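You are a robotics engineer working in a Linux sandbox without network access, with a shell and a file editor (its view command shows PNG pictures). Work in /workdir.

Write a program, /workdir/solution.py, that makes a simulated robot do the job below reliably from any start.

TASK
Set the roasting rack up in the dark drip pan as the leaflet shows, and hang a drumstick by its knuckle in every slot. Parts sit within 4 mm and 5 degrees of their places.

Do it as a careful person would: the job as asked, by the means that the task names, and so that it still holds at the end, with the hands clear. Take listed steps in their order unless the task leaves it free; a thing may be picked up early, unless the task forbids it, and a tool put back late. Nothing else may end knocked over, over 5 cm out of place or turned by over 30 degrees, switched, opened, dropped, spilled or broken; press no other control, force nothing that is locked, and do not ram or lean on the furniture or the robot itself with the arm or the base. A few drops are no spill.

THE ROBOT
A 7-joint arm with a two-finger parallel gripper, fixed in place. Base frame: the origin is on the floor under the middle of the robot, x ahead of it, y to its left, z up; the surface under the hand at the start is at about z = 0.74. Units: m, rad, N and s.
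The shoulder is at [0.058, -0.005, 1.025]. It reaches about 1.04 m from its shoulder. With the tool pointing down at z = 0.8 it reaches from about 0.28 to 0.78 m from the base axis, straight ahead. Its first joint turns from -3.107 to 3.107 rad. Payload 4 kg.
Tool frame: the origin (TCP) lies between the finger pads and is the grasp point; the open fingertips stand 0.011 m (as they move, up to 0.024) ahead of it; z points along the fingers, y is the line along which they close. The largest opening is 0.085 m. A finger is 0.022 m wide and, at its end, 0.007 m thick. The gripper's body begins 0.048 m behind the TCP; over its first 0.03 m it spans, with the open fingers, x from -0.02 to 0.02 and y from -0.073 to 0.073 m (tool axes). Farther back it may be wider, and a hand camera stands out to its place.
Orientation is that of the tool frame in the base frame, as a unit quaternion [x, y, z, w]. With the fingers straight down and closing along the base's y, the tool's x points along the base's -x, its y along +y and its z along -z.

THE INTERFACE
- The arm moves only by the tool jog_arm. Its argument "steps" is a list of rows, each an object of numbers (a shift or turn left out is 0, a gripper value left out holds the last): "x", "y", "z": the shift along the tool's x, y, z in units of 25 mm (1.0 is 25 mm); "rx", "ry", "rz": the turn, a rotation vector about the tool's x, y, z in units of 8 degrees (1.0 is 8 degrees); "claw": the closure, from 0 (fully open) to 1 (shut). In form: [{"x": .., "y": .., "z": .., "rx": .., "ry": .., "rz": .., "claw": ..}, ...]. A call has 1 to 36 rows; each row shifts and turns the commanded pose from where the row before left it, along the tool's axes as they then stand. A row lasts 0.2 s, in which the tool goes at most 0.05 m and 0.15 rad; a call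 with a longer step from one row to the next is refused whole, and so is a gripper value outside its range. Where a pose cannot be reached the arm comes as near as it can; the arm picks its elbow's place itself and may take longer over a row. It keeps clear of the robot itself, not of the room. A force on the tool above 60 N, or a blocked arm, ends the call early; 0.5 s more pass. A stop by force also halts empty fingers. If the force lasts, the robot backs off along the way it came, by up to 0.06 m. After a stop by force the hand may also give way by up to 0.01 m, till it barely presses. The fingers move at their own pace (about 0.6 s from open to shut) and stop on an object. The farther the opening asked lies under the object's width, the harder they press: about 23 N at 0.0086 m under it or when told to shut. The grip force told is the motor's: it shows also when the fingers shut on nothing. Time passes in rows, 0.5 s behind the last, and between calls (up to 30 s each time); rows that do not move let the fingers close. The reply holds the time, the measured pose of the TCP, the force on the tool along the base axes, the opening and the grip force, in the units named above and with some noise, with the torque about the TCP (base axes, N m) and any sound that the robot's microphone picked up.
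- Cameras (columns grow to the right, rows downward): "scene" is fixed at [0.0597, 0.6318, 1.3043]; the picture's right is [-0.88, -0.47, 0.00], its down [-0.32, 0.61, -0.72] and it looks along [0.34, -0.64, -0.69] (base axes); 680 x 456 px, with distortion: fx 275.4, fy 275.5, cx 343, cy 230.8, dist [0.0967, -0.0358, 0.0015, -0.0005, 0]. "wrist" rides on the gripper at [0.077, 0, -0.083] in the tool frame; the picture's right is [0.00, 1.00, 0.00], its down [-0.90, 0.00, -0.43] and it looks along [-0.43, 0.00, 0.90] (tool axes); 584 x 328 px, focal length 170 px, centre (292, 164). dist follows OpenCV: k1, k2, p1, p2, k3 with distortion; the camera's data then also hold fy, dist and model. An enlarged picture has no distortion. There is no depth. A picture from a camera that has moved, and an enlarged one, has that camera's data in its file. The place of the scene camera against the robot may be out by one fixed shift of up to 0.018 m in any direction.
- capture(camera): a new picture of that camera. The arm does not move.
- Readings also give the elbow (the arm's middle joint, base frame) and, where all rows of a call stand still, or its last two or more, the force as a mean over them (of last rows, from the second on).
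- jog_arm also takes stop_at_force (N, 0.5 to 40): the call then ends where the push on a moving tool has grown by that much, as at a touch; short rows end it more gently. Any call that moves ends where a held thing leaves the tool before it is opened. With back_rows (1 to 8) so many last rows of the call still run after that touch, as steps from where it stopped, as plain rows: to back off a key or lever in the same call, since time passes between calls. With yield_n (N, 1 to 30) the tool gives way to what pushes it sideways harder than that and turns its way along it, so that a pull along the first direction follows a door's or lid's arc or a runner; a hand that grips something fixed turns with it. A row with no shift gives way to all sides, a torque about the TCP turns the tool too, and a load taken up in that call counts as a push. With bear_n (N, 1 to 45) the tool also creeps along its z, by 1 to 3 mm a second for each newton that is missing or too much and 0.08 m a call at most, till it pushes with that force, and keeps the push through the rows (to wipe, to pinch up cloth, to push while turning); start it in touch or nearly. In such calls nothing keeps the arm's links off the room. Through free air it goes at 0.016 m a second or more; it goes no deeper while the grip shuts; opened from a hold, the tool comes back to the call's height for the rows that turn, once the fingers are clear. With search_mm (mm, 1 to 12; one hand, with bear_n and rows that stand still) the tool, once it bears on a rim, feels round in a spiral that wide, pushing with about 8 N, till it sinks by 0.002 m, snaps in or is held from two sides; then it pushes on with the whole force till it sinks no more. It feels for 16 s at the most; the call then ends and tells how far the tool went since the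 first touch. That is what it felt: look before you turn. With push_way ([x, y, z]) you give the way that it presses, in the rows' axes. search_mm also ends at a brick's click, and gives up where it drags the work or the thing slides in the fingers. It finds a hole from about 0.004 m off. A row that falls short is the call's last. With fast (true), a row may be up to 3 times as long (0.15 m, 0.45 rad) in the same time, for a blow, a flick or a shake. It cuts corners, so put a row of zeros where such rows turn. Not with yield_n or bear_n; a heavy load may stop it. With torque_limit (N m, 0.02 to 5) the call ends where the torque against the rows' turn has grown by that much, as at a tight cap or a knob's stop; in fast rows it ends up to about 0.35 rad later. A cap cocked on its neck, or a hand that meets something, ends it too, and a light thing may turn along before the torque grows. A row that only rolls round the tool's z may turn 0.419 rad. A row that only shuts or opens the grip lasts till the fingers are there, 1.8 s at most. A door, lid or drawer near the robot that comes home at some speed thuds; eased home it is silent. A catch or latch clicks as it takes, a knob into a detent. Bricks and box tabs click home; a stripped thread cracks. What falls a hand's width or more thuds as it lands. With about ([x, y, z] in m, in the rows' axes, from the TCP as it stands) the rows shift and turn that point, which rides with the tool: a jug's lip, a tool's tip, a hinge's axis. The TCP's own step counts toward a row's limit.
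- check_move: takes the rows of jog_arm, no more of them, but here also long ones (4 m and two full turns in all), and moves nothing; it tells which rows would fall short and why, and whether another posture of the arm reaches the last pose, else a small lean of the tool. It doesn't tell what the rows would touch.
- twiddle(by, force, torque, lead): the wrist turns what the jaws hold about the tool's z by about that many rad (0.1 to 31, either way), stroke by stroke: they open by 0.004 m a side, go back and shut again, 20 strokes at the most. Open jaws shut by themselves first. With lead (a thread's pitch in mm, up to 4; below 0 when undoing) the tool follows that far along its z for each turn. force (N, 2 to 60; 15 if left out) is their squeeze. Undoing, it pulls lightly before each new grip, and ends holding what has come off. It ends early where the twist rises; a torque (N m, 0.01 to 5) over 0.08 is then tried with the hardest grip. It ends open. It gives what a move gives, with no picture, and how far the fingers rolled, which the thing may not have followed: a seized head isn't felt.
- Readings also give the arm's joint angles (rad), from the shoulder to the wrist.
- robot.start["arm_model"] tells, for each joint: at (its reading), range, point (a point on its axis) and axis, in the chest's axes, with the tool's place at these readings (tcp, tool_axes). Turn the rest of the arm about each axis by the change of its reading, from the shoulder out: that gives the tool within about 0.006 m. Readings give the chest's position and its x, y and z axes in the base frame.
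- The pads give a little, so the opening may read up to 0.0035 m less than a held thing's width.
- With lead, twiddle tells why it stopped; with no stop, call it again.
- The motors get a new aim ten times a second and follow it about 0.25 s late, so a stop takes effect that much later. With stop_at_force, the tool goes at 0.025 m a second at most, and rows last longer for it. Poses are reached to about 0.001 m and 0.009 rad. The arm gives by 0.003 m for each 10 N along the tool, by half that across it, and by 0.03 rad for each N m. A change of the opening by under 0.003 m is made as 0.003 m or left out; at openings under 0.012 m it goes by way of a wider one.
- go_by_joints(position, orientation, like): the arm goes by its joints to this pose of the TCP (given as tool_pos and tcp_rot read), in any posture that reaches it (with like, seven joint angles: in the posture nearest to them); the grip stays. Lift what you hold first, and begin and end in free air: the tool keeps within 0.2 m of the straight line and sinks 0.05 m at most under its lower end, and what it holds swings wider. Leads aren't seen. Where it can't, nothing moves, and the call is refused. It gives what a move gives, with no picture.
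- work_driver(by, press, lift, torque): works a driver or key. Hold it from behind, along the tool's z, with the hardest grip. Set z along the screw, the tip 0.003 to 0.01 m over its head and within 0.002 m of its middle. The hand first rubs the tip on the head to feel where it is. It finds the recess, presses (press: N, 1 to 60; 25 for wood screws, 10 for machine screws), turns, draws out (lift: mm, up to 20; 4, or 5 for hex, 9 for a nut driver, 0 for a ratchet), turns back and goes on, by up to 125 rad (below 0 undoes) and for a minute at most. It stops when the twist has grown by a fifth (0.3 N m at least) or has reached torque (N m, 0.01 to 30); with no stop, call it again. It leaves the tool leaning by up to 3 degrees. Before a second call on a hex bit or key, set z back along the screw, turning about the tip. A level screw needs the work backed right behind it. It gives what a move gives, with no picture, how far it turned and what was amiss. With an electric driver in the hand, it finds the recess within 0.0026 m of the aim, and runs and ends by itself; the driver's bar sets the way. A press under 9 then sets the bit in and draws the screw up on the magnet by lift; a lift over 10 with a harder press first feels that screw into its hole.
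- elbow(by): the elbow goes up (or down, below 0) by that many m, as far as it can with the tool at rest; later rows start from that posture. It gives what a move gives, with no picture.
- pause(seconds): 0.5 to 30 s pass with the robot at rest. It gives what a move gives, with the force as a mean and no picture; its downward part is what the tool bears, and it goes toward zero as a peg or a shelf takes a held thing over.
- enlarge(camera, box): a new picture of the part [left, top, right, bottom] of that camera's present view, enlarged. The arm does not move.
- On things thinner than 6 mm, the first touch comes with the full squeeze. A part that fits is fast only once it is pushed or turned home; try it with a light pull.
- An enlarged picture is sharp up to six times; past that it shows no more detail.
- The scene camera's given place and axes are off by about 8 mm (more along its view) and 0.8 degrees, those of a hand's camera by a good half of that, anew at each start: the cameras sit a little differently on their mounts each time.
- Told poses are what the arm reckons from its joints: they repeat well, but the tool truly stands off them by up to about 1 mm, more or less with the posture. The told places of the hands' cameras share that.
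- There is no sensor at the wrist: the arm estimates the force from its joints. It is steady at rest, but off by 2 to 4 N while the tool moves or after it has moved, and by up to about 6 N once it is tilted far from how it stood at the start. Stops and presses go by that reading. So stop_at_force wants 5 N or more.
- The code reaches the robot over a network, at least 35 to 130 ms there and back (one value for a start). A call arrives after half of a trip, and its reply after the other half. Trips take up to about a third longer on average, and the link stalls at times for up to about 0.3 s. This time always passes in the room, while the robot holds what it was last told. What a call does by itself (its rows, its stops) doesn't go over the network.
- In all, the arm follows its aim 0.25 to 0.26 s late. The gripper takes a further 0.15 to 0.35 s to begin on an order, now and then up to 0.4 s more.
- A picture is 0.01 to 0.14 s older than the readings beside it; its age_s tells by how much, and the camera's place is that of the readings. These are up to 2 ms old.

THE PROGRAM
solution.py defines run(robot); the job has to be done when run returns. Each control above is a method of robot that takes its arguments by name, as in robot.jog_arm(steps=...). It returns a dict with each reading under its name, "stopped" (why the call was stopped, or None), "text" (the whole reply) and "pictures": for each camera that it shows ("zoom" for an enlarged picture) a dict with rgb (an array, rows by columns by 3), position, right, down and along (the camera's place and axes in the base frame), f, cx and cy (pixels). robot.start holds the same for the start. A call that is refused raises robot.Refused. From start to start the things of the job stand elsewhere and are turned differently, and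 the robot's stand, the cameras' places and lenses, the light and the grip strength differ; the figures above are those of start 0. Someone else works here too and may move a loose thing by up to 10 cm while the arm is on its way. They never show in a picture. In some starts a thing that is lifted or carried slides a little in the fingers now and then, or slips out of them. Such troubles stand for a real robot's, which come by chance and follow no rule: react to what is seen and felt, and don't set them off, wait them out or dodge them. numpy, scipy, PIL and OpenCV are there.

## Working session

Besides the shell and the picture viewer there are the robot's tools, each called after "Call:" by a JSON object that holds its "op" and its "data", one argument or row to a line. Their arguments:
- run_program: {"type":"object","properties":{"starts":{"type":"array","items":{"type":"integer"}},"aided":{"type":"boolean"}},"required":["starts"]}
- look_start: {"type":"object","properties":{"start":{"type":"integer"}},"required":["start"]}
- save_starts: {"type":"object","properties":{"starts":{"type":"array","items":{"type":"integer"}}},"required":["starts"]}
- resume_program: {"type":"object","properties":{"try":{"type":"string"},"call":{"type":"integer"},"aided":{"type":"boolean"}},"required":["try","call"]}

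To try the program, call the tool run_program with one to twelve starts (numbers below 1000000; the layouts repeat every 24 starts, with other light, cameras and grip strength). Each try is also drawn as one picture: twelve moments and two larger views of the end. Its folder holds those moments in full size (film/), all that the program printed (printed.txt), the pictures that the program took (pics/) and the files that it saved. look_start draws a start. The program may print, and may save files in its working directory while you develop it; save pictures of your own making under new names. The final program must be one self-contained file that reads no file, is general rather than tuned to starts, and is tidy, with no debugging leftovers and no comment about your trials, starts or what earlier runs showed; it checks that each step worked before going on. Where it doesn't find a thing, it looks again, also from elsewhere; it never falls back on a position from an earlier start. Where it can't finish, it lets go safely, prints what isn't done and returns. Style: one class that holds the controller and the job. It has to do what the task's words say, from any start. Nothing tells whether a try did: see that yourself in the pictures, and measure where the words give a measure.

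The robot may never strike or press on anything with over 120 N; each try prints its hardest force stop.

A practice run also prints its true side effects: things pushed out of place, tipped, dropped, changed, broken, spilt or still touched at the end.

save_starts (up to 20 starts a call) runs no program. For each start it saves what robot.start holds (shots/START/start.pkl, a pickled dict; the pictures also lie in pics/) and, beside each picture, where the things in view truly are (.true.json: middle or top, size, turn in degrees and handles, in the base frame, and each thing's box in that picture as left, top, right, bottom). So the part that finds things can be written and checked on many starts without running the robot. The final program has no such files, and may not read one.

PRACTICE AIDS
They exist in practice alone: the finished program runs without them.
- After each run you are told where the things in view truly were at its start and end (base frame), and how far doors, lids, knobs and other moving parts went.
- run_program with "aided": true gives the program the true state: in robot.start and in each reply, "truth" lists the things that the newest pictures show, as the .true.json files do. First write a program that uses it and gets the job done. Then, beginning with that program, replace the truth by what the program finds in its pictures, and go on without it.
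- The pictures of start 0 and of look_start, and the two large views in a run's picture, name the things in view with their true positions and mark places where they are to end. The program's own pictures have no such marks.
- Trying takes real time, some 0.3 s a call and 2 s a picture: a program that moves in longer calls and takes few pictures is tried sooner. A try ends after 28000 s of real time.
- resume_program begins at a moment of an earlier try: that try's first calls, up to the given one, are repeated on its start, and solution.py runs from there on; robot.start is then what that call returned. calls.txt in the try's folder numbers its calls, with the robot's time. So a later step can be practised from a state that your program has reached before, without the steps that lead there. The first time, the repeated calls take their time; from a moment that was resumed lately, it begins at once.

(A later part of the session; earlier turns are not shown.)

```bash
cd /workdir; cat dev/arm.py; sed -n 1,330p dev/job.py
```

```text
# ---------------------------------------------------------------- the arm and the room it has
SWIVELS, BENDS = np.array(list(itertools.product(np.radians(np.arange(-90, 91, 7.5)), (1, -1)))).T
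MAST = np.array([-0.06, 0.18])


def make_arm(start):
    model = start["arm_model"]
    points = np.array(model["point"]) + start["chest position"]
    lengths = np.linalg.norm([points[3] - points[1], points[5] - points[3], np.subtract(model["tcp"], model["point"][5])], axis=1)
    return SimpleNamespace(shoulder=np.r_[points[0, :2], points[1, 2]], lengths=lengths, limits=np.array(model["range"]))


def tool_at(arm, q):
    T = shift(*arm.shoulder)
    for spin, bend, length in zip(np.degrees([q[0], -q[2], -q[4]]), np.degrees(q[1::2]), arm.lengths):
        T = T @ turn(UP, spin) @ turn(Y, bend) @ shift(0, 0, length)
    return T @ turn(UP, 180 - np.degrees(q[6]))


def postures(arm, T):
    """Joint angles that reach T, for each swivel of the elbow and bend of the wrist, and their margins (rad) to the limits."""
    upper, fore, hand = arm.lengths
    wrist = T[:3, 3] - hand * T[:3, 2] - arm.shoulder
    spare = upper + fore - np.linalg.norm(wrist)
    n, d = unit(wrist), upper + fore - max(spare, 1e-4)
    a = (upper ** 2 - fore ** 2 + d * d) / (2 * d)
    top = unit(UP - n * n[2])
    aside = np.outer(np.cos(SWIVELS), top) + np.outer(np.sin(SWIVELS), np.cross(n, top))
    elbow = a * n + np.sqrt(max(upper ** 2 - a * a, 0)) * aside
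    first = unit(elbow)
    ahead = np.sign(first[:, :2] @ n[:2] + 1e-9)
    q1, q2 = np.arctan2(ahead * first[:, 1], ahead * first[:, 0]), ahead * np.arccos(first[:, 2])
    R = Rotation.from_euler("ZY", np.c_[q1, q2])
    second = R.inv().apply(unit(n * d - elbow))
    q3, q4 = -np.arctan2(second[:, 1], second[:, 0]), np.arccos(np.clip(second[:, 2], -1, 1))
    M = (R * Rotation.from_euler("ZY", np.c_[-q3, q4])).inv().as_matrix() @ T[:3, :3] * (-1, -1, 1)
    q5, q7 = -np.arctan2(BENDS * M[:, 1, 2], BENDS * M[:, 0, 2]), -np.arctan2(BENDS * M[:, 2, 1], -BENDS * M[:, 2, 0])
    q6 = BENDS * np.arccos(np.clip(M[:, 2, 2], -1, 1))
    q = np.c_[q1, q2, q3, q4, q5, q6, q7]
    margin = np.minimum(q - arm.limits[:, 0], arm.limits[:, 1] - q).min(1)
    mast = np.linalg.norm(arm.shoulder[:2] + np.linspace(0, elbow[:, :2], 12) - MAST, axis=2).min(0)
    margin = np.min([margin, np.abs(q6), 2.7 + 0.6 * BENDS - np.abs(q5), 4 * (mast - 0.085)], axis=0)
    return q, np.minimum(margin, 12 * (spare - 0.004))


def posture(arm, poses, like=None):
    """The joint angles at the first pose whose swivel suits all the poses best, and its least margin."""
    sets, margins = zip(*(postures(arm, T) for T in poses))
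    margin = np.min(margins, 0)
    for a, b in zip(sets, sets[1:]):
        margin = np.where(np.abs(a - b).max(1) > np.pi, -1, margin)
    far = 0 if like is None else ((sets[0] - like) ** 2).sum(1)
    best = np.argmax(np.minimum(margin, 0.35) + 5 * np.minimum(margin, 0.1) - 0.12 * SWIVELS ** 2 - 0.008 * far)
    return sets[0][best], margin[best]


def nearest_posture(arm, T, like):
    """The joint angles at T that are most like some others, or None."""
    options, margins = postures(arm, T)
    best = np.argmin(((options - like) ** 2).sum(1) - 10 * np.minimum(margins, 0.15))
    return options[best] if margins[best] > 0.06 and np.abs(options[best] - like).max() < 1.2 else None


def raised(arm, joints, level):
    """The posture that lifts the tool toward a level, and draws it in as far as the arm needs to reach it there."""
    T = tool_at(arm, joints)
    inward = unit((arm.shoulder - T[:3, 3]) * (1, 1, 0))
    for rise, draw in itertools.product(np.arange(level - T[2, 3], 0.005, -0.03), np.arange(0, 0.15, 0.03)):
        found = nearest_posture(arm, moved(T, rise * UP + draw * inward), joints)
        if found is not None:
            return found
    return joints


def plan_route(arm, first, last, level, straight):
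    """Postures from first to last that cross over above a level: evenly by the joints, or with the tool near a straight line."""
    start, end = raised(arm, first, level), raised(arm, last, level)
    legs = int(np.abs(end - start).max() / 0.8) + 1 if straight else 1
    line = np.linspace(tool_at(arm, start)[:3, 3], tool_at(arm, end)[:3, 3], legs + 1)
    route = [first] + [start] * (start is not first)
    for joints, (x, y, z) in zip(np.linspace(start, end, legs + 1)[1:-1], line[1:-1]):
        T = tool_at(arm, joints)
        places = np.linspace((x, y, max(z, level)), np.maximum(T[:3, 3], (-1, -1, level)), 5)
        options = (nearest_posture(arm, moved(T, place - T[:3, 3]), joints) for place in places)
        route.append(next((q for q in options if q is not None), joints))
    return route + [end] * (end is not last) + [last]


def hand_parts(width):
    """Convex pieces of the hand in tool axes, fingers first: each an outline in y and z, and its span in x."""
    h, tip = width / 2, finger_tip(width)
    knee = (0.067 + 0.16 * h, -0.078 - 0.55 * max(h - 0.017, 0))
    finger = [([(h, tip), (h + 0.007, tip), (h + 0.007, tip - 0.04), (h, tip - 0.04)], 0.011),
              ([(h, tip - 0.006), (h + 0.0135, tip - 0.006), (h + 0.0135, tip - 0.04), (h, tip - 0.04)], 0.009),
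              ([(h, tip - 0.04), (h + 0.0135, tip - 0.04), (h + 0.031, tip - 0.048), (h + 0.002, tip - 0.052)], 0.015),
              ([(h + 0.02, tip - 0.048), (h + 0.031, tip - 0.048), knee, (0.04, -0.09)], 0.015),
              ([(h + 0.002, tip - 0.044), (h + 0.014, tip - 0.044), (0.019, -0.085), (0.007, -0.085)], 0.0195)]
    body = [(-20, 20, 43, -100, -70), (-20, 20, 20, -70, -50), (-39, 39, 18, -250, -100), (-18, 18, 39, -250, -100),
            (-30, 30, 30, -250, -100), (-47, 47, 47, -360, -250), (-57, -30, 15, -125, -87), (65, 102, 15, -121, -87),
            (39, 85, 47, -178, -140)]
    return ([(np.array(outline) * (side, 1), (-x, x)) for outline, x in finger for side in (1, -1)]
            + [(np.array([(y, z1), (-y, z1), (-y, z0), (y, z0)]), (x0, x1)) for x0, x1, y, z0, z1 in np.array(body) / 1000])


def finger_tip(width):
    """How far the fingertips stand ahead of the TCP at an opening."""
    return np.sqrt(0.05715 ** 2 - (width / 2 - 0.0049) ** 2) - 0.033


def hand_points(width):
    points = []
    for outline, (x0, x1) in hand_parts(width):
        step = 0.005 if outline[:, 1].max() > -0.06 else 0.014
        ring = np.vstack([np.linspace(a, b, int(np.linalg.norm(b - a) / step) + 2)[:-1]
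                          for a, b in zip(outline, np.roll(outline, -1, 0))])
        points += [np.c_[np.full(len(ring), x), ring] for x in np.linspace(x0, x1, int((x1 - x0) / step) + 2)]
    return np.vstack(points)


def clearance(room, points):
    """The least distance, up to 0.04 m, from points to a room of boxes (pose, low, high) and drumsticks (pose)."""
    least = 0.04
    for T, low, high in room.boxes:
        q = np.abs(carry(inv(T), points) - np.add(low, high) / 2) - np.subtract(high, low) / 2
        q = q[(q[:, 0] < least) & (q[:, 1] < least) & (q[:, 2] < least)]
        least = (np.linalg.norm(np.maximum(q, 0), axis=1) + np.minimum(q.max(1), 0)).min(initial=least)
    for T in room.sticks:
        x, y, z = carry(inv(T), points).T
        out = np.hypot(x, y) - np.interp(BONE - z, DRUM[:, 0], DRUM[:, 1])
        end = np.maximum(z - BONE, BONE - z - DRUM[-1, 0])
        least = np.where(end > 0, np.hypot(np.maximum(out, 0), end), out).min(initial=least)
    return least


def freedom(arm, room, points, route):
    """The least share of a good clearance that the tool's points keep along a route of postures. Near its ends less will do."""
    way = [tool_at(arm, q) for a, b in zip(route, route[1:]) for q in np.linspace(a, b, int(np.abs(b - a).max() / 0.07) + 3)]
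    free = np.array([clearance(room, carry(T, points)) for T in way])
    free += np.clip(0.004 - free[-1], 0, 0.003)
    run = np.r_[0, np.cumsum([gap(A, B)[0] for A, B in zip(way, way[1:])])]
    return (free / np.clip(np.minimum(free[0] + 0.1 * run, free[-1] + 0.1 * (run[-1] - run)), 0.001, 0.025)).min()


def swept(points, poses):
    return np.vstack([carry(T, points) for T in poses])


# ---------------------------------------------------------------- the job

def by_faces(x, lean):
    """A frame held by the faces of its bar, from above."""
    grasp = shift(x, 0, 0.111) @ turn(Y, -lean) @ pose((0, 0, 0), -UP, -X)
    return SimpleNamespace(grasp=grasp, opening=0.034, beyond=0.0, widths=(0.004, 0.01), merit=9)


def by_edges(lean, x, way):
    """A frame held by the edges of its bar with the very tips of the fingers, which go on beyond that if there is room."""
    depth = (0.002 - 0.011 * abs(np.sin(np.radians(lean)))) / np.cos(np.radians(lean)) - finger_tip(0.034)
    grasp = shift(x, 0, 0.1095) @ turn(UP, lean) @ pose((0, depth, 0), Y, way * X)
    return SimpleNamespace(grasp=grasp, opening=0.034, beyond=0.012, widths=(0.021, 0.028), merit=4)


def by_leg(z, lean, roll, x, way):
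    """A frame held by a leg, which serves only to bring it into the open."""
    grasp = shift(x, 0, z) @ turn(UP, roll) @ turn(X, lean) @ pose((0, 0.001 - finger_tip(0.017), 0), Y, way * UP)
    return SimpleNamespace(grasp=grasp, opening=0.017, beyond=0.008, widths=(0.003, 0.009), merit=0)


FRAME_HOLDS = [by_faces(*how) for how in ((0.001, 32), (0, 40), (-0.01, 44), (-0.02, 46))]
FRAME_HOLDS += [by_edges(*how) for how in itertools.product((0, 15, -15, 30, -30, 42, -42), (0, 0.011, -0.011), (1, -1))]
FRAME_HOLDS += [by_leg(*how) for how in itertools.product((0.075, 0.055, 0.035), (0, 20, -20), (0, 25, -25), (0.042, -0.042), (1, -1))]
TIPPED_FRAMES = [shift(0, 0, 0.11 - drop) @ turn(Y, pitch) @ shift(0, 0, -0.11) for drop in (0, 0.003) for pitch in np.arange(-4.5, 5, 1.5)]
SHIFTED_FRAMES = [shift(x) for x in np.arange(-0.024, 0.025, 0.002)]
TURNED_FRAMES = [shift(0.003 * x, 0.003 * y) @ turn(UP, 4 * yaw) for x in range(-2, 3) for y in range(-3, 4) for yaw in range(-2, 3)]
FRAME_LAID = shift(0, 0.07, 0.005) @ turn(UP, 180) @ turn(X, -90)
PLATE_GRASP = shift(0, 0, 0.028) @ turn(X, 14) @ pose((0, 0, 0), -UP, Y)
BELLY = SimpleNamespace(at=shift(), grasp=pose((0, 0.011, 0), -Y, UP), opening=0.058, shut=0.0365, widths=(0.0385, 0.048))
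SHANK = SimpleNamespace(at=shift(0, 0, 0.053), grasp=pose((0, 0.017, 0), -Y, UP), opening=0.03, shut=0.0115, widths=(0.0125, 0.024))
PLATE_SEAT, HAND_BACK = shift(0, 0, 0.129), shift(0, 0, -0.075)
KNUCKLE_X, KNUCKLE_Z = 0.036, 0.0065
WIDE_OPEN, EDGEWISE, SEAT = 0.0855, 0.015, 0.004
FIRM_GRIP = 22  # newtons: holds a drumstick and doesn't crush it


class RackBuilder:
    """Moves the arm, looks and does the job. A step that doesn't work raises RuntimeError and is tried anew."""

    def __init__(self, robot):
        self.robot, self.arm = robot, make_arm(robot.start)
        self.held = self.way_out = None
        self.read(robot.start)
        self.parted_at = self.tool
        self.lens = make_view(robot.start["pictures"]["wrist"])
        self.camera, self.mount = inv(self.tool) @ self.lens.told, np.eye(4)
        self.board = self.pan = self.stand = self.plate = self.leaflet = None
        self.spare_frames, self.frames, self.lying, self.hung = [], {}, [], {}
        self.built, self.upset, self.patience = False, False, 30

    def build(self):
        left = self.work()
        self.let_go()
        print(f"Not done: {', '.join(left)}." if left else "Done: the rack stands and eight drumsticks hang in it.")

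    def work(self):
        """Does the leaflet's steps. Gives a list of what isn't done."""
        parts = [("finding the pan", self.survey), ("the far frame", self.set_frame, 1), ("the near frame", self.set_frame, -1),
                 ("the plate", self.set_plate)]
        for name, *step in parts:
            if not self.attempt(name, *step):
                return [f"{name} and all that follows it"]
        self.built = True
        for _ in range(2):
            done = {"setting the left knuckles right": self.fill(-1), "setting the right knuckles right": self.fill(1),
                    "centring the plate": self.attempt("the plate", self.centre_plate),
                    "the last look": self.attempt("the last look", self.inspect)}
            if len(self.hung) == 8 and all(done.values()):
                break
        return [name for name in done if not done[name]] + [f"{8 - len(self.hung)} of the drumsticks"] * (len(self.hung) < 8)

    def attempt(self, name, step, *args, tries=5):
        """Tells whether a step worked within some tries. All steps share one stock of patience."""
        for _ in range(min(tries, self.patience)):
            try:
                if self.upset:
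                    self.recover()
                step(*args)
                return True
            except (RuntimeError, self.robot.Refused) as trouble:
                print(f"Trouble with {name}: {trouble}")
                self.patience, self.upset = self.patience - 1, True
        return False

    def recover(self):
        """Brings the hand into free air, lays down what can be taken anew, and looks what the rack has come to."""
        self.back_out()
        if self.held and self.held.body is not FRAME_BODY:
            self.put_down()
        if self.built:
            self.inspect()
        elif self.stand is not None and len(self.frames) < 2:
            self.find_rack()
        self.upset = False

    def let_go(self):
        """Leaves the hand empty and clear. What can't be brought back is lowered where it is."""
        with suppress(RuntimeError, self.robot.Refused):
            self.back_out()
            if self.held:
                self.put_down()
        with suppress(RuntimeError, self.robot.Refused):
            if self.held:
                self.lower(moved(self.tool, (BOARD - self.tool[2, 3]) * UP))

    # ------------------------------------------------------------ moving

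    def read(self, reply):
        self.tool = shift(*reply["tool_pos"])
        self.tool[:3, :3] = Rotation.from_quat(reply["tcp_rot"]).as_matrix()
        self.joints, self.width, self.squeeze = np.array(reply["joint angles"]), reply["gripper_width"], reply["gripper_force"]
        stopped = reply.get("stopped")
        if self.held and (self.width < self.held.least_width or "left the tool" in (stopped or "")):
            self.held, self.parted_at = None, self.tool
            raise RuntimeError("it slipped out of the fingers")
        return stopped

    def jog(self, *way, step=0.03, **limits):
        """Goes straight through these poses. Tells why it stopped short, if it did."""
        rows = []
        for A, B in zip((self.tool, *way), way):
            distance, angle = gap(A, B)
            count = int(max(distance / step, angle / 6.5)) + 1
            poses = [between(A, B, k / count) for k in range(count + 1)]
            rows += [untwist(inv(P) @ Q) / np.repeat([0.025, np.radians(8)], 3) for P, Q in zip(poses, poses[1:])]
        for first in range(0, len(rows), 36):
            steps = [dict(zip(("x", "y", "z", "rx", "ry", "rz"), row.tolist())) for row in rows[first:first + 36]]
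            stopped = self.read(self.robot.jog_arm(steps=steps, **limits))
            if stopped:
                return stopped
        return None

    def go(self, *way, **options):
        stopped = self.jog(*way, **options)
        distance, angle = gap(self.tool, way[-1])
        if distance > 0.006 or angle > 3:
            raise RuntimeError(stopped or "the arm fell short")

    def back_out(self):
        way_out, self.way_out = self.way_out, None
        if way_out is not None:
            self.jog(way_out, step=0.015)

    def grip(self, width):
        self.read(self.robot.jog_arm(steps=[{"claw": float(np.clip(1 - width / WIDE_OPEN, 0, 1))}]))

    def take(self, thing, body, opening, widths):
        """Shuts the fingers to an opening on the thing at this pose, whose body is a set of points."""
        self.grip(opening)
        if not widths[0] < self.width < widths[1]:
            self.grip(widths[1] + 0.012)
            raise RuntimeError("the fingers didn't close on it")
        self.held = SimpleNamespace(grasp=inv(thing) @ self.tool, body=body, least_width=widths[0], home=thing)

    def release(self, opening):
        self.held, self.parted_at = None, self.tool
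        self.grip(opening)

    def put_down(self, height=0.06):
        """Sets the held thing down: a drumstick at a free place, a part where it came from."""
        down = self.free_place() if self.held.body is SKIN else self.held.home @ self.held.grasp
        self.travel(moved(down, height * UP), down)
        self.lower(down)

    def lower(self, down):
        """Goes down till the held thing touches, lets it go and comes back."""
        self.way_out = self.tool
        self.jog(down, step=0.01, stop_at_force=6)
        self.release(self.width + 0.014)
        self.back_out()

    def ground(self):
        """The level things that a drumstick may lie on."""
        if self.board is None:
            return [(shift(0, 0, BOARD), (0.15, -1, -0.1), (1.5, 1, 0))]
        boxes = [(self.board, *box) for box in TOP_BOXES] + [(self.pan, *box) for box in PAN_BOXES]
        return boxes + [(self.stand, *STAND_BOX)] * (self.stand is not None)

    def seated(self):
        return [self.pan @ seat for seat in self.frames.values()]

    def hanging(self):
        return [self.plate @ knuckle @ inv(KNUCKLE_AT) for knuckle in self.hung.values()]

    def leaflet_box(self):
        """The room that the leaflet takes or, till it has been looked for, may take."""
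        if self.leaflet is None:
            return self.board @ LEAFLET_ZONE[0], *LEAFLET_ZONE[1:]
        return self.leaflet @ LEAFLET_LEAN, *LEAFLET_BOX

    def room(self, without=None):
        """What stands in the hand's way, as far as it is known."""
        boxes = self.ground()
        if self.board is not None:
            boxes.append(self.leaflet_box())
        for frame in self.spare_frames + self.seated():
            boxes += [(frame, *box) for box in FRAME_BOXES if frame is not without]
        if self.plate is not None and self.plate is not without:
            boxes += [(self.plate, *box) for box in PLATE_BOXES]
        return SimpleNamespace(boxes=boxes, sticks=[T for T in self.lying if T is not without] + self.hanging())

    def travel(self, goal, *then):
        """Goes to a pose by the lowest way that is free, and in a posture that also suits the poses that follow it."""
        room, points = self.room(), hand_points(self.width)[::3]
        if self.held:
            points = np.vstack([points, carry(inv(self.held.grasp), self.held.body)])
        self.get_clear(room, points)
        last, margin = posture(self.arm, [goal, *then], self.joints)
        routes = []
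        for level, straight in itertools.product((0.0, 0.87, 0.9, 0.94, 0.98, 1.03, 1.09, 1.15), (bool(self.held), not self.held)):
            route = plan_route(self.arm, self.joints, last, level, straight)
            routes.append((freedom(self.arm, room, points, route), route))
            if routes[-1][0] > 0.7:
                break
        worth, route = max(routes, key=lambda route: route[0])
        if worth < 0.3 or margin < 0.03:
            self.get_clear(room, points, clearance(room, carry(self.tool, points)) + 0.005)
            raise RuntimeError("there is no free way")
        for joints in route[1:]:
            self.swing(joints)
        if gap(self.tool, goal)[0] > 0.006:
            self.go(goal)

    def get_clear(self, room, points, enough=0.005):
        """Draws the hand back, by short straight steps, from what it is too close to for a swing of the arm."""
        def freeness(way):
            return sum(clearance(room, carry(self.tool @ shift(*part * way), points)) for part in (0.3, 0.6, 1)) - 0.1 * way[2]

        ways = [0.02 * unit(way) for way in itertools.product((0, 1, -1), (0, 1, -1), (0, -1)) if any(way)]
        for _ in range(8):
            if clearance(room, carry(self.tool, points)) >= min(enough, 0.03):
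                return
            best = max(range(len(ways)), key=lambda k: freeness(ways[k]))
            goal = self.tool @ shift(*ways[best])
            self.jog(goal, step=0.01, stop_at_force=8)
            if gap(self.tool, goal)[0] > 0.01:
                del ways[best]
        raise RuntimeError("the hand is hemmed in")

    def swing(self, joints, halvings=3):
        """Goes evenly by the joints, in pieces so short that the robot has no cause to choose another way."""
        half = (self.joints + joints) / 2
        middle, goal = tool_at(self.arm, half), tool_at(self.arm, joints)
        if gap(middle, between(self.tool, goal, 0.5))[0] < 0.1 and middle[2, 3] > min(self.tool[2, 3], goal[2, 3]) - 0.03 or not halvings:
            try:
                stopped = self.read(self.robot.go_by_joints(position=goal[:3, 3].tolist(), like=joints.tolist(),
                                                            orientation=Rotation.from_matrix(goal[:3, :3]).as_quat().tolist()))
            except self.robot.Refused:
                if not halvings:
                    self.go(goal)
                    return
            else:
                if stopped:
                    raise RuntimeError(stopped)
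                return
        self.swing(half, halvings - 1)
        self.swing(joints, halvings - 1)

    # ------------------------------------------------------------ looking

    def look(self, points=None):
        """A view by the hand's camera, enlarged to these points if some are given."""
        self.lens.pose, box = self.tool @ self.camera @ self.mount, np.zeros((2, 2))
        if points is not None:
            pixels = project(self.lens, points)[0]
            box = np.clip([pixels.min(0) - 12, pixels.max(0) + 12], 0, self.lens.free.shape[::-1])
        if (box[1] - box[0]).min() > 20:
            reply, name = self.robot.enlarge(camera="wrist", box=box.ravel().tolist()), "zoom"
        else:
            reply, name = self.robot.capture(camera="wrist"), "wrist"
        hand = [carry(self.tool, [(x, *point) for x in span for point in outline]) for outline, span in hand_parts(self.width)[:12]]
        return make_view(reply["pictures"][name], self.mount, hand)

    def face(self, target, distance, yaw=0, lean=0):
        """Brings the camera over a target, turned and leaning about as asked. Tells whether there is such a place."""
        for more_yaw, more_lean in itertools.product((0, 15, -15, 30, -30), (0, 10, -10, 20, -20)):
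            eye = target @ turn(UP, yaw + more_yaw) @ turn(X, lean + more_lean) @ shift(0, 0, distance) @ turn(X, 165)
            tool = eye @ inv(self.camera)
            if posture(self.arm, [tool])[1] > 0.12 and clearance(self.room(), carry(tool, hand_points(self.width))) > 0.03:
                self.travel(tool)
                return True
        return False

    def views(self, target, distance, points=None, yaw=0):
        """Views of a target, each from another place."""
        for more_yaw, lean, farther in ((0, 0, 0), (45, 15, 0.03), (-45, 15, 0.03), (0, -15, 0.08)):
            if self.face(target, distance + farther, yaw + more_yaw, lean):
                yield self.look(points)

    def search_pan(self, view, region, half):
        """The pan, with its y away from the robot, or None."""
        outward = np.degrees(np.arctan2(region[1, 3], region[0, 3]))
        guesses = search(view, RIM, shift(0, 0, BOARD), region, half, np.arange(outward - 180, outward, 3), count=3)
        pan, score = best_fit([view], RIM, guesses, (8, 8, 0, 0, 0, 2), WIDE_REACHES)
        return pan if score > 0.4 and colour_at(view, carry(pan, SOCKETS * (0.8, 0.6, 0))).max() < 130 else None

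    def survey(self):
        """Finds the pan, and by it how the hand's camera sits on its mount."""
        ahead = shift(0.5, 0.15, BOARD)
        scene = make_view(self.robot.capture(camera="scene")["pictures"]["scene"])
        rough = self.search_pan(scene, ahead, (0.3, 0.4))
        for view in self.views(ahead @ turn(UP, -70) if rough is None else rough, 0.42):
            pan = self.search_pan(view, ahead, (0.3, 0.4))
            if pan is not None and fit_pan([self.look(carry(pan, 1.2 * corners(*PAN_BOX)))], pan, loose=1.0)[2] >= 3:
                break
        else:
            raise RuntimeError("the pan isn't in sight")
        self.board = self.pan = pan
        views, sides = [], []
        for x, distance, yaw in ((0.2, 0.36, 0), (0, 0.24, 80), (0, 0.42, 0), (0, 0.24, -80), (-0.24, 0.36, 0)):
            self.face(pan @ shift(x), distance, yaw)
            views.append(self.look(carry(pan, corners(*PAN_BOX))))
            if x:
                sides.append(self.look())
        mount = self.mount
        for _ in range(2):
            pan, change, count = fit_pan(views, pan, loose=1.0)
            mount = mount @ change
            for view in views + sides:
                view.pose = view.told @ mount
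        if count < 14:
            raise RuntimeError("the views of the pan disagree")
        self.board, self.pan, self.mount = pan, pan, mount
        for view in sides:
            self.spot_sticks(view)

    def find_leaflet(self):
        """Looks where the leaflet stands, so that what has fallen before it can be seen and reached."""
```

```bash
cd /workdir; sed -n 330,640p dev/job.py
```

```text
        """Looks where the leaflet stands, so that what has fallen before it can be seen and reached."""
        places = itertools.product(np.arange(-0.12, 0.13, 0.03), np.arange(0.19, 0.29, 0.02), range(-16, 17, 8))
        guesses = [self.board @ shift(x, y, -0.012) @ turn(UP, yaw) for x, y, yaw in places]
        for view in self.views(self.board @ shift(0, 0.17), 0.36):
            hide(view, [carry(self.plate, corners(*PLATE_BOXES[0]))] if self.built else [])
            leaflet, score = best_fit([view], LEAFLET, guesses, (15, 15, 0, 0, 0, 4), (0.02, 0.01, 0.005, 0.003))
            if score > 0.6 and shows(view, carry(leaflet, LEAFLET.outline(UP)[0])) > 0.6:
                self.leaflet = leaflet
                return

    def spot_pan(self, view):
        """Follows the pan, which may have moved. Tells whether the view shows it."""
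        pan, score = fit([view], RIM, self.pan, (8, 8, 0, 0, 0, 2), WIDE_REACHES)
        if score < 0.65:
            pan = self.search_pan(view, self.pan, (0.15, 0.15))
        if pan is None:
            return False
        self.pan = fit_pan([view], pan if pan[:3, 1] @ self.pan[:3, 1] > 0 else pan @ turn(UP, 180))[0]
        return score >= 0.65

    def find_rack(self):
        """Looks where the pan is and which frames stand in it. Those that were set there have to."""
        standing = {}
        for view in self.views(self.pan, 0.33, carry(self.pan, corners((-0.07, -0.14, 0), (0.07, 0.14, 0.13))), yaw=80):
            if self.spot_pan(view):
                fits = {end: self.fit_frame(view, self.pan @ shift(0, end * 0.122, SEAT)) for end in (1, -1)}
                standing.update({end: inv(self.pan) @ frame for end, (frame, score) in fits.items() if score > 0.55})
                self.frames.update(standing)
                if len(standing) == len(self.frames):
                    return
        self.frames = standing
        raise RuntimeError("the pan or a frame in it isn't in sight")

    @staticmethod
    def fit_frame(view, feet):
        return best_fit([view], FRAME, [feet @ turn(X, lean) for lean in (-2, 0, 2)], (0.7, 0.7, 0, 1.5, 0, 0.3), REACHES[2:])

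    def spot_stand(self, view):
        """Follows the stand and the frames in it. Tells whether the view shows it."""
        level, spread = self.board @ shift(0, 0, 0.03), (5, 5, 2, 0, 0, 3)
        stand, score = (None, 0) if self.stand is None else fit([view], STAND, self.stand, spread)
        if score < 0.65:
            guesses = search(view, STAND, level, self.board, (0.5, 0.2), np.arange(-45, 45, 3), count=2)
            stand, score = best_fit([view], STAND, guesses, spread)
        if score >= 0.55:
            stand[2, 3] = level[2, 3]
            places = [stand @ shift(0, y, -0.025) for y in (0.04, -0.04)]
            self.stand, self.spare_frames = stand, [frame for frame in places if self.fit_frame(view, frame)[1] > 0.55]
        return score >= 0.55

    def find_fallen_frame(self):
        """Looks for a frame that has fallen, first where it left the hand, then closely at it. Gives its pose, or None."""
        standing = [carry(T, FRAME_BODY) for T in self.spare_frames + self.seated()]
        lying = [self.board @ shift(0, 0, z) @ turn(X, pitch) @ shift(0, 0, -0.08)
                 for z, pitch in ((0.008, 90), (0.02, 110), (0.02, 70), (0.04, 90))]
        places = [self.fall_place(), self.board @ shift(0.3), self.board @ shift(-0.1)]
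        for view in (view for place in places for view in self.views(place, 0.33, yaw=40)):
            hide(view, standing)
            guesses = [T for F in lying for T in search(view, BARE_FRAME, F, self.board, (0.6, 0.3), np.arange(0, 360, 5))]
            guesses = [T for F in guesses for T in tilted(F, FRAME_MIDDLE, (0, -12, 12), (0, -20, 20))]
            frame, score = best_fit([view], BARE_FRAME, guesses, (5, 8, 5, 8, 5, 8), (0.01, *REACHES[:4]))
            self.spot_sticks(view)
            if score > 0.68:
                middle = pose(carry(frame, FRAME_MIDDLE), UP, self.board[:3, 0])
                views = list(self.views(middle, 0.22, carry(middle, corners((-0.08, -0.08, 0), (0.08, 0.08, 0)))))
                for tilt, reaches in ((12, WIDE_REACHES), (4, REACHES), (0, REACHES)):
                    guesses = tilted(frame, FRAME_MIDDLE, {0, -tilt, tilt}, {0, -tilt, tilt})
                    frame, score = best_fit(views, BARE_FRAME, guesses, (10, 15, 10, 10, 10, 10), reaches)
                if score > 0.4:
                    return frame
        return None

    def spot_plate(self, view):
        """Finds the plate where it lies: on the board, or else on other things. Tells whether the view shows it."""
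        spread = (8, 8, 10, 6, 6, 4)
        plate, score = (None, 0) if self.plate is None else fit([view], PLATE, self.plate, spread, WIDE_REACHES)
        for heights, tilts in (((0.003,), (0, 7, -7)), ((0.025, 0.05, 0.085, 0.13), (0, 15, -15, 30, -30))):
            if score < 0.7:
                flat = [self.board @ shift(0, 0, z) for z in heights]
                guesses = [T for F in flat for T in search(view, PLATE, F, self.board, (0.6, 0.25), np.arange(0, 180, 3), 2, 0.004)]
                guesses = [T for F in guesses for T in tilted(F, (0, 0, 0), tilts[:3], tilts)]
                plate, score = best_fit([view], PLATE, guesses, spread, WIDE_REACHES)
        plate, score = fit([view], PLATE, plate, spread)
        if score >= 0.62:
            self.plate = plate
        return score >= 0.62

    def spot_sticks(self, view):
        """Brings the list of lying drumsticks up to date where the view shows them."""
        def in_view(stick, share):
            return shows(view, carry(stick, SKIN)) > share and gap(stick, view.pose)[0] < 0.48

        found, axis, ground = [], np.outer(np.linspace(-0.03, 0.05, 9), UP), self.ground()
        leaflet, *box = self.leaflet_box()
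        hide(view, [carry(leaflet @ shift(0, 0.012, 0.025), corners(*box))] + [carry(T, SKIN) for T in self.hanging()])
        if self.built:
            hide(view, [carry(self.plate, corners(*box)) for box in PLATE_BOXES])
        likely = search(view, STICKS[0], self.board @ LYING, self.board @ shift(0, 0.045), (0.55, 0.255), np.arange(0, 360, 6), 14, 0.004)
        for stick in self.lying + likely:
            if is_flesh(view, carry(stick, axis)):
                guesses = [settled(stick, ground) @ turn(Y, yaw) for yaw in (0, 12, -12, 180)]
                stick = best_fit([view], BRIGHT_STICK, guesses, (12, 0, 8, 0, 12, 0), (0.02, 0.015, 0.01, 0.007))[0]
                stick, score = fit_stick(view, [settled(stick, ground), guesses[0]], (4, 0.5, 4, 1, 5, 0), (0.008, 0.005, 0.004))
                if score > 0.7 and in_view(stick, 0.65) and is_flesh(view, carry(stick, axis)):
                    found.append((score, stick))
        unseen = [T for T in self.lying if not in_view(T, 0.9) or all(is_flesh(view, carry(T, part)) for part in np.split(axis, 3))]
        self.lying = []
        for stick in [stick for _, stick in sorted(found, key=lambda item: -item[0])] + unseen:
            if clearance(SimpleNamespace(boxes=[], sticks=self.lying), carry(stick, [*axis[:6], KNUCKLE_AT[:3, 3]])) > 0.002:
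                self.lying.append(stick)

    def find_sticks(self, side):
        """Looks for the drumsticks that are missing: briefly while others are at hand, else from all sides."""
        if not self.lying and self.leaflet is None:
            self.find_leaflet()
        places = ((0.22, 0), (-0.22, 0), (0, 0.15), (0.4, 0), (-0.4, 0), (0.2, 0.15), (-0.2, 0.15))
        tours = [self.views(place, 0.34) for place in [self.fall_place()] + [self.board @ shift(side * x, y) for x, y in places]]
        for tour in tours * (1 if self.lying else 4):
            if len(self.lying) + len(self.hung) < 8 and (view := next(tour, None)):
                self.spot_sticks(view)

    def fall_place(self):
        """The place on the board under that where a thing last left the hand."""
        return pose(np.r_[self.parted_at[:2, 3], BOARD], UP, self.board[:3, 0])

    def follow_plate(self, view):
        """Follows the plate on its frames, and with it the whole rack. Tells whether the view shows it."""
        hide(view, [carry(self.plate @ T, corners((-0.012, -0.012, -0.004), (0.012, 0.012, 0.004))) for T in self.hung.values()])
        spread = (3, 3, 1, 0, 0, 1)
        plate, score = best_fit([view], PLATE, around(self.plate), spread, REACHES[2:])
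        if score < 0.62:
            guesses = search(view, PLATE, self.plate, self.plate, (0.12, 0.12), np.arange(-45, 46, 3), 2, 0.004)
            elsewhere = best_fit([view], PLATE, around(*guesses), spread, REACHES[2:])
            if elsewhere[1] > score + 0.15:
                plate, score = elsewhere
        distance = gap(plate, self.plate)[0]
        if score < (0.45 if distance < 0.005 else 0.65):
            return False
        plate[2, 3] = self.plate[2, 3]
        if distance > 0.005:
            self.pan = plate @ inv(self.plate) @ self.pan
        self.plate = plate
        return True

    # ------------------------------------------------------------ the rack

    def set_frame(self, end):
        if end not in self.frames:
            if not self.held:
                self.pick_frame(end)
            self.seat_frame(end)
        self.find_rack()

    def pick_frame(self, end):
        """Takes a frame: one that has fallen first, else one from the stand."""
        views = self.views(self.board @ shift(0.22), 0.36)
        all_there = any(self.spot_stand(view) and len(self.spare_frames) + len(self.frames) >= 2 for view in views)
        fallen = None if all_there else self.find_fallen_frame()
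        self.spare_frames += [] if fallen is None else [fallen]
        frame, hold = self.plan_frame(end, self.spare_frames if fallen is None else [fallen])
        grasp, stand = frame @ hold.grasp, self.stand
        self.grip(hold.opening)
        self.travel(grasp @ shift(0, 0, -0.07), grasp, moved(grasp, 0.05 * UP))
        if fallen is None:
            still = self.spot_stand(self.look(carry(stand, corners((-0.06, -0.06, -0.03), (0.06, 0.06, 0.11)))))
            frame = self.stand @ inv(stand) @ frame
        else:
            still = fit([self.look()], BARE_FRAME, frame, (2, 2, 2, 2, 2, 2), REACHES[1:])[1] > 0.4
        if not still or gap(frame @ hold.grasp, grasp)[0] > 0.012:
            raise RuntimeError("the frame isn't where it was")
        grasp, self.way_out = frame @ hold.grasp, self.tool
        self.go(grasp @ shift(0, 0, -0.045))
        self.jog(grasp @ shift(0, 0, hold.beyond), step=0.015, stop_at_force=8)
        depth = (inv(grasp) @ self.tool)[2, 3]
        if depth < -0.006:
            raise RuntimeError("something is in the fingers' way")
        self.take(self.tool @ inv(hold.grasp @ shift(0, 0, depth)), FRAME_BODY, 0, hold.widths)
        self.spare_frames = [T for T in self.spare_frames if gap(T, frame)[0] > 0.02]
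        self.way_out = moved(self.tool, (0.045 if fallen is None else 0.1) * UP)
        self.back_out()
        if not hold.merit:
            self.held.home = self.pan @ FRAME_LAID
            self.put_down(0.13)
            raise RuntimeError("it lay badly and has been laid down anew")

    def plan_frame(self, end, frames):
        """Which of these frames to take and how, so that the hand has room and reach both there and in the pan."""
        plans = []
        for (rank, hold), frame, yaw in itertools.product(enumerate(FRAME_HOLDS), frames, (0, 180)):
            places = frame @ turn(UP, yaw), self.pan @ (shift(0, end * 0.122, SEAT) if hold.merit else FRAME_LAID)
            ways = [[moved(T, 0.05 * UP), T, T @ shift(0, 0, -0.03), T @ shift(0, 0, -0.07)] for T in (P @ hold.grasp for P in places)]
            margin = min(posture(self.arm, way)[1] for way in ways)
            if margin > 0.03:
                room, hand = self.room(without=frame), hand_points(hold.opening)
                tips, rest = (swept(points, ways[0] + ways[1]) for points in (hand, hand[hand[:, 2] < -0.03]))
                free = clearance(SimpleNamespace(boxes=[], sticks=room.sticks), tips)
                if clearance(room, tips) > -0.004 and clearance(room, rest) > 0.004:
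                    plans.append((1000 * min(free, 0.002) + 60 * min(margin, 0.12) + hold.merit - 0.01 * rank, places[0], hold))
        if not plans:
            raise RuntimeError("no frame is in reach")
        return max(plans, key=lambda plan: plan[0])[1:]

    def seat_frame(self, end):
        """Lowers the held frame into its sockets. The height at which it stops tells whether it is in."""
        for tries, (x, y) in enumerate(((0, 0), (0, 0), (0.003, 0), (-0.003, 0), (0, 0.004), (0, -0.004))):
            self.hold_over_pan(end)
            if self.width > EDGEWISE:
                self.measure_frame(FRAME_FEET, TURNED_FRAMES, (3, 3, 0.3, 0.2, 0.2, 3))
            elif tries or self.measure_frame(FRAME_END, TIPPED_FRAMES, (1.5, 0.5, 1, 0.2, 1, 0)) < 0.72:
                self.level_frame()
                self.measure_frame(FRAME_END, SHIFTED_FRAMES, (2, 0.5, 0.7, 0.2, 0.5, 0))
            seat = self.pan @ shift(x, y + end * 0.122, SEAT)
            down = seat @ self.held.grasp
            self.jog(moved(down, 0.068 * UP))
            self.way_out = self.tool
            self.go(moved(down, 0.062 * UP))
            self.jog(moved(down, -0.005 * UP), step=0.005, stop_at_force=10)
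            height = self.tool[2, 3] - down[2, 3]
            if height < 0.008:
                self.release(self.width + 0.02)
                self.frames[end], self.way_out = inv(self.pan) @ seat, self.tool @ shift(0, 0, -0.07)
                self.back_out()
                return
            if height < 0.021:
                self.take_anew(down)
            self.back_out()
        raise RuntimeError("the legs don't go into the sockets")

    def hold_over_pan(self, end):
        """Brings the frame to where its feet show well, and looks whether the pan has stayed."""
        seat = shift(0, end * 0.122)
        over = shift(0, 0, 0.06) @ (seat if self.width > EDGEWISE else shift(-0.043, 0.02))
        for last in (False, True):
            self.travel(self.pan @ over @ self.held.grasp, self.pan @ seat @ self.held.grasp)
            view = self.look()
            hide(view, [carry(self.tool @ inv(self.held.grasp), corners(*box)) for box in FRAME_BOXES])
            seen, score = fit([view], RIM, self.pan, (3, 3, 0, 0, 0, 0.5))
            if last or score > 0.5 and gap(seen, self.pan)[0] < 0.003:
                return
            self.find_rack()

    def level_frame(self):
        """Stands the frame on the pan's floor and takes it anew there, which undoes a slide in the fingers."""
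        before, down = self.tool, self.pan @ shift(0, 0, SEAT) @ self.held.grasp
        self.go(moved(down, 0.056 * UP))
        self.way_out = self.tool
        self.jog(moved(down, -0.005 * UP), step=0.005, stop_at_force=8)
        self.take_anew(down)
        self.back_out()
        self.go(before)

    def take_anew(self, down):
        """Loosens the fingers, so that the frame settles on its feet between them, and shuts them at this pose."""
        self.grip(self.width + 0.007)
        self.jog(down, step=0.005, stop_at_force=8)
        self.grip(0)

    def measure_frame(self, thing, slides, spread):
        """Looks how the frame sits in the fingers, by a part of its outline. Gives the share of that which shows."""
        frame = self.tool @ inv(self.held.grasp)
        guesses, outline = [frame @ slide for slide in slides], thing.outline(UP)[0]
        view = self.look(swept(outline, guesses))
        view.free[2:-2, 2:-2] = 1
        frame, score = best_fit([view], thing, guesses, spread, (0.003, 0.002, 0.001, 0.0007))
        if score > 0.45:
            self.held.grasp = inv(frame) @ self.tool
        return score

    def set_plate(self):
        if len(self.frames) < 2:
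            raise RuntimeError("a frame is missing")
        self.grip(0.04)
        self.pick_plate()
        if not self.seat_plate():
            self.put_down()
            self.find_rack()
            raise RuntimeError("the plate doesn't go onto the pins")
        self.centre_plate()

    def pick_plate(self):
        if not any(self.spot_plate(view) for x in (-0.33, -0.1, 0.2) for view in self.views(self.board @ shift(x), 0.38)):
            raise RuntimeError("the plate isn't in sight")
        for _ in range(3):
            expected = self.plate
            grasps = [expected @ turn(UP, yaw) @ PLATE_GRASP for yaw in (0, 180)]
            grasp = max(grasps, key=lambda T: min(posture(self.arm, [moved(T, 0.13 * UP), T])[1], 0.3) + 0.1 * T[:3, 0] @ self.pan[:3, 1])
            self.plate = expected = grasp @ inv(PLATE_GRASP)
            self.travel(moved(grasp, 0.13 * UP), grasp)
            if not self.spot_plate(self.look()):
                raise RuntimeError("the plate isn't where it was")
            distance, angle = gap(self.plate, expected)
            if distance < 0.015 and angle < 8:
                break
        else:
            raise RuntimeError("the plate doesn't stay in place")
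        grasp, self.way_out = self.plate @ PLATE_GRASP, moved(self.plate @ PLATE_GRASP, 0.07 * UP)
        self.go(moved(grasp, 0.04 * self.plate[:3, 2]))
        self.go(grasp, stop_at_force=10)
        self.take(self.plate, PLATE.outline(UP)[0], 0, (0.009, 0.015))
        self.plate = None
        self.back_out()

    def seat_plate(self):
        """Lowers the held plate over the pins. Tells whether it came to lie on the frames."""
        pins = np.mean([carry(frame, (0, 0, 0.133))[1] for frame in self.frames.values()])
        for x, y in ((0, 0), (0, 0), (0, 0.003), (0, -0.003), (0.002, 0), (-0.002, 0)):
            seats = [self.pan @ shift(x, y + pins) @ PLATE_SEAT @ turn(UP, yaw) for yaw in (0, 180)]
            seat = max(seats, key=lambda T: min(posture(self.arm, [T @ PLATE_GRASP])[1], 0.3) + 0.1 * T[:3, 1] @ self.pan[:3, 1])
            self.measure_plate()
            self.travel(moved(seat @ self.held.grasp, 0.05 * UP), seat @ self.held.grasp)
            self.measure_plate()
```

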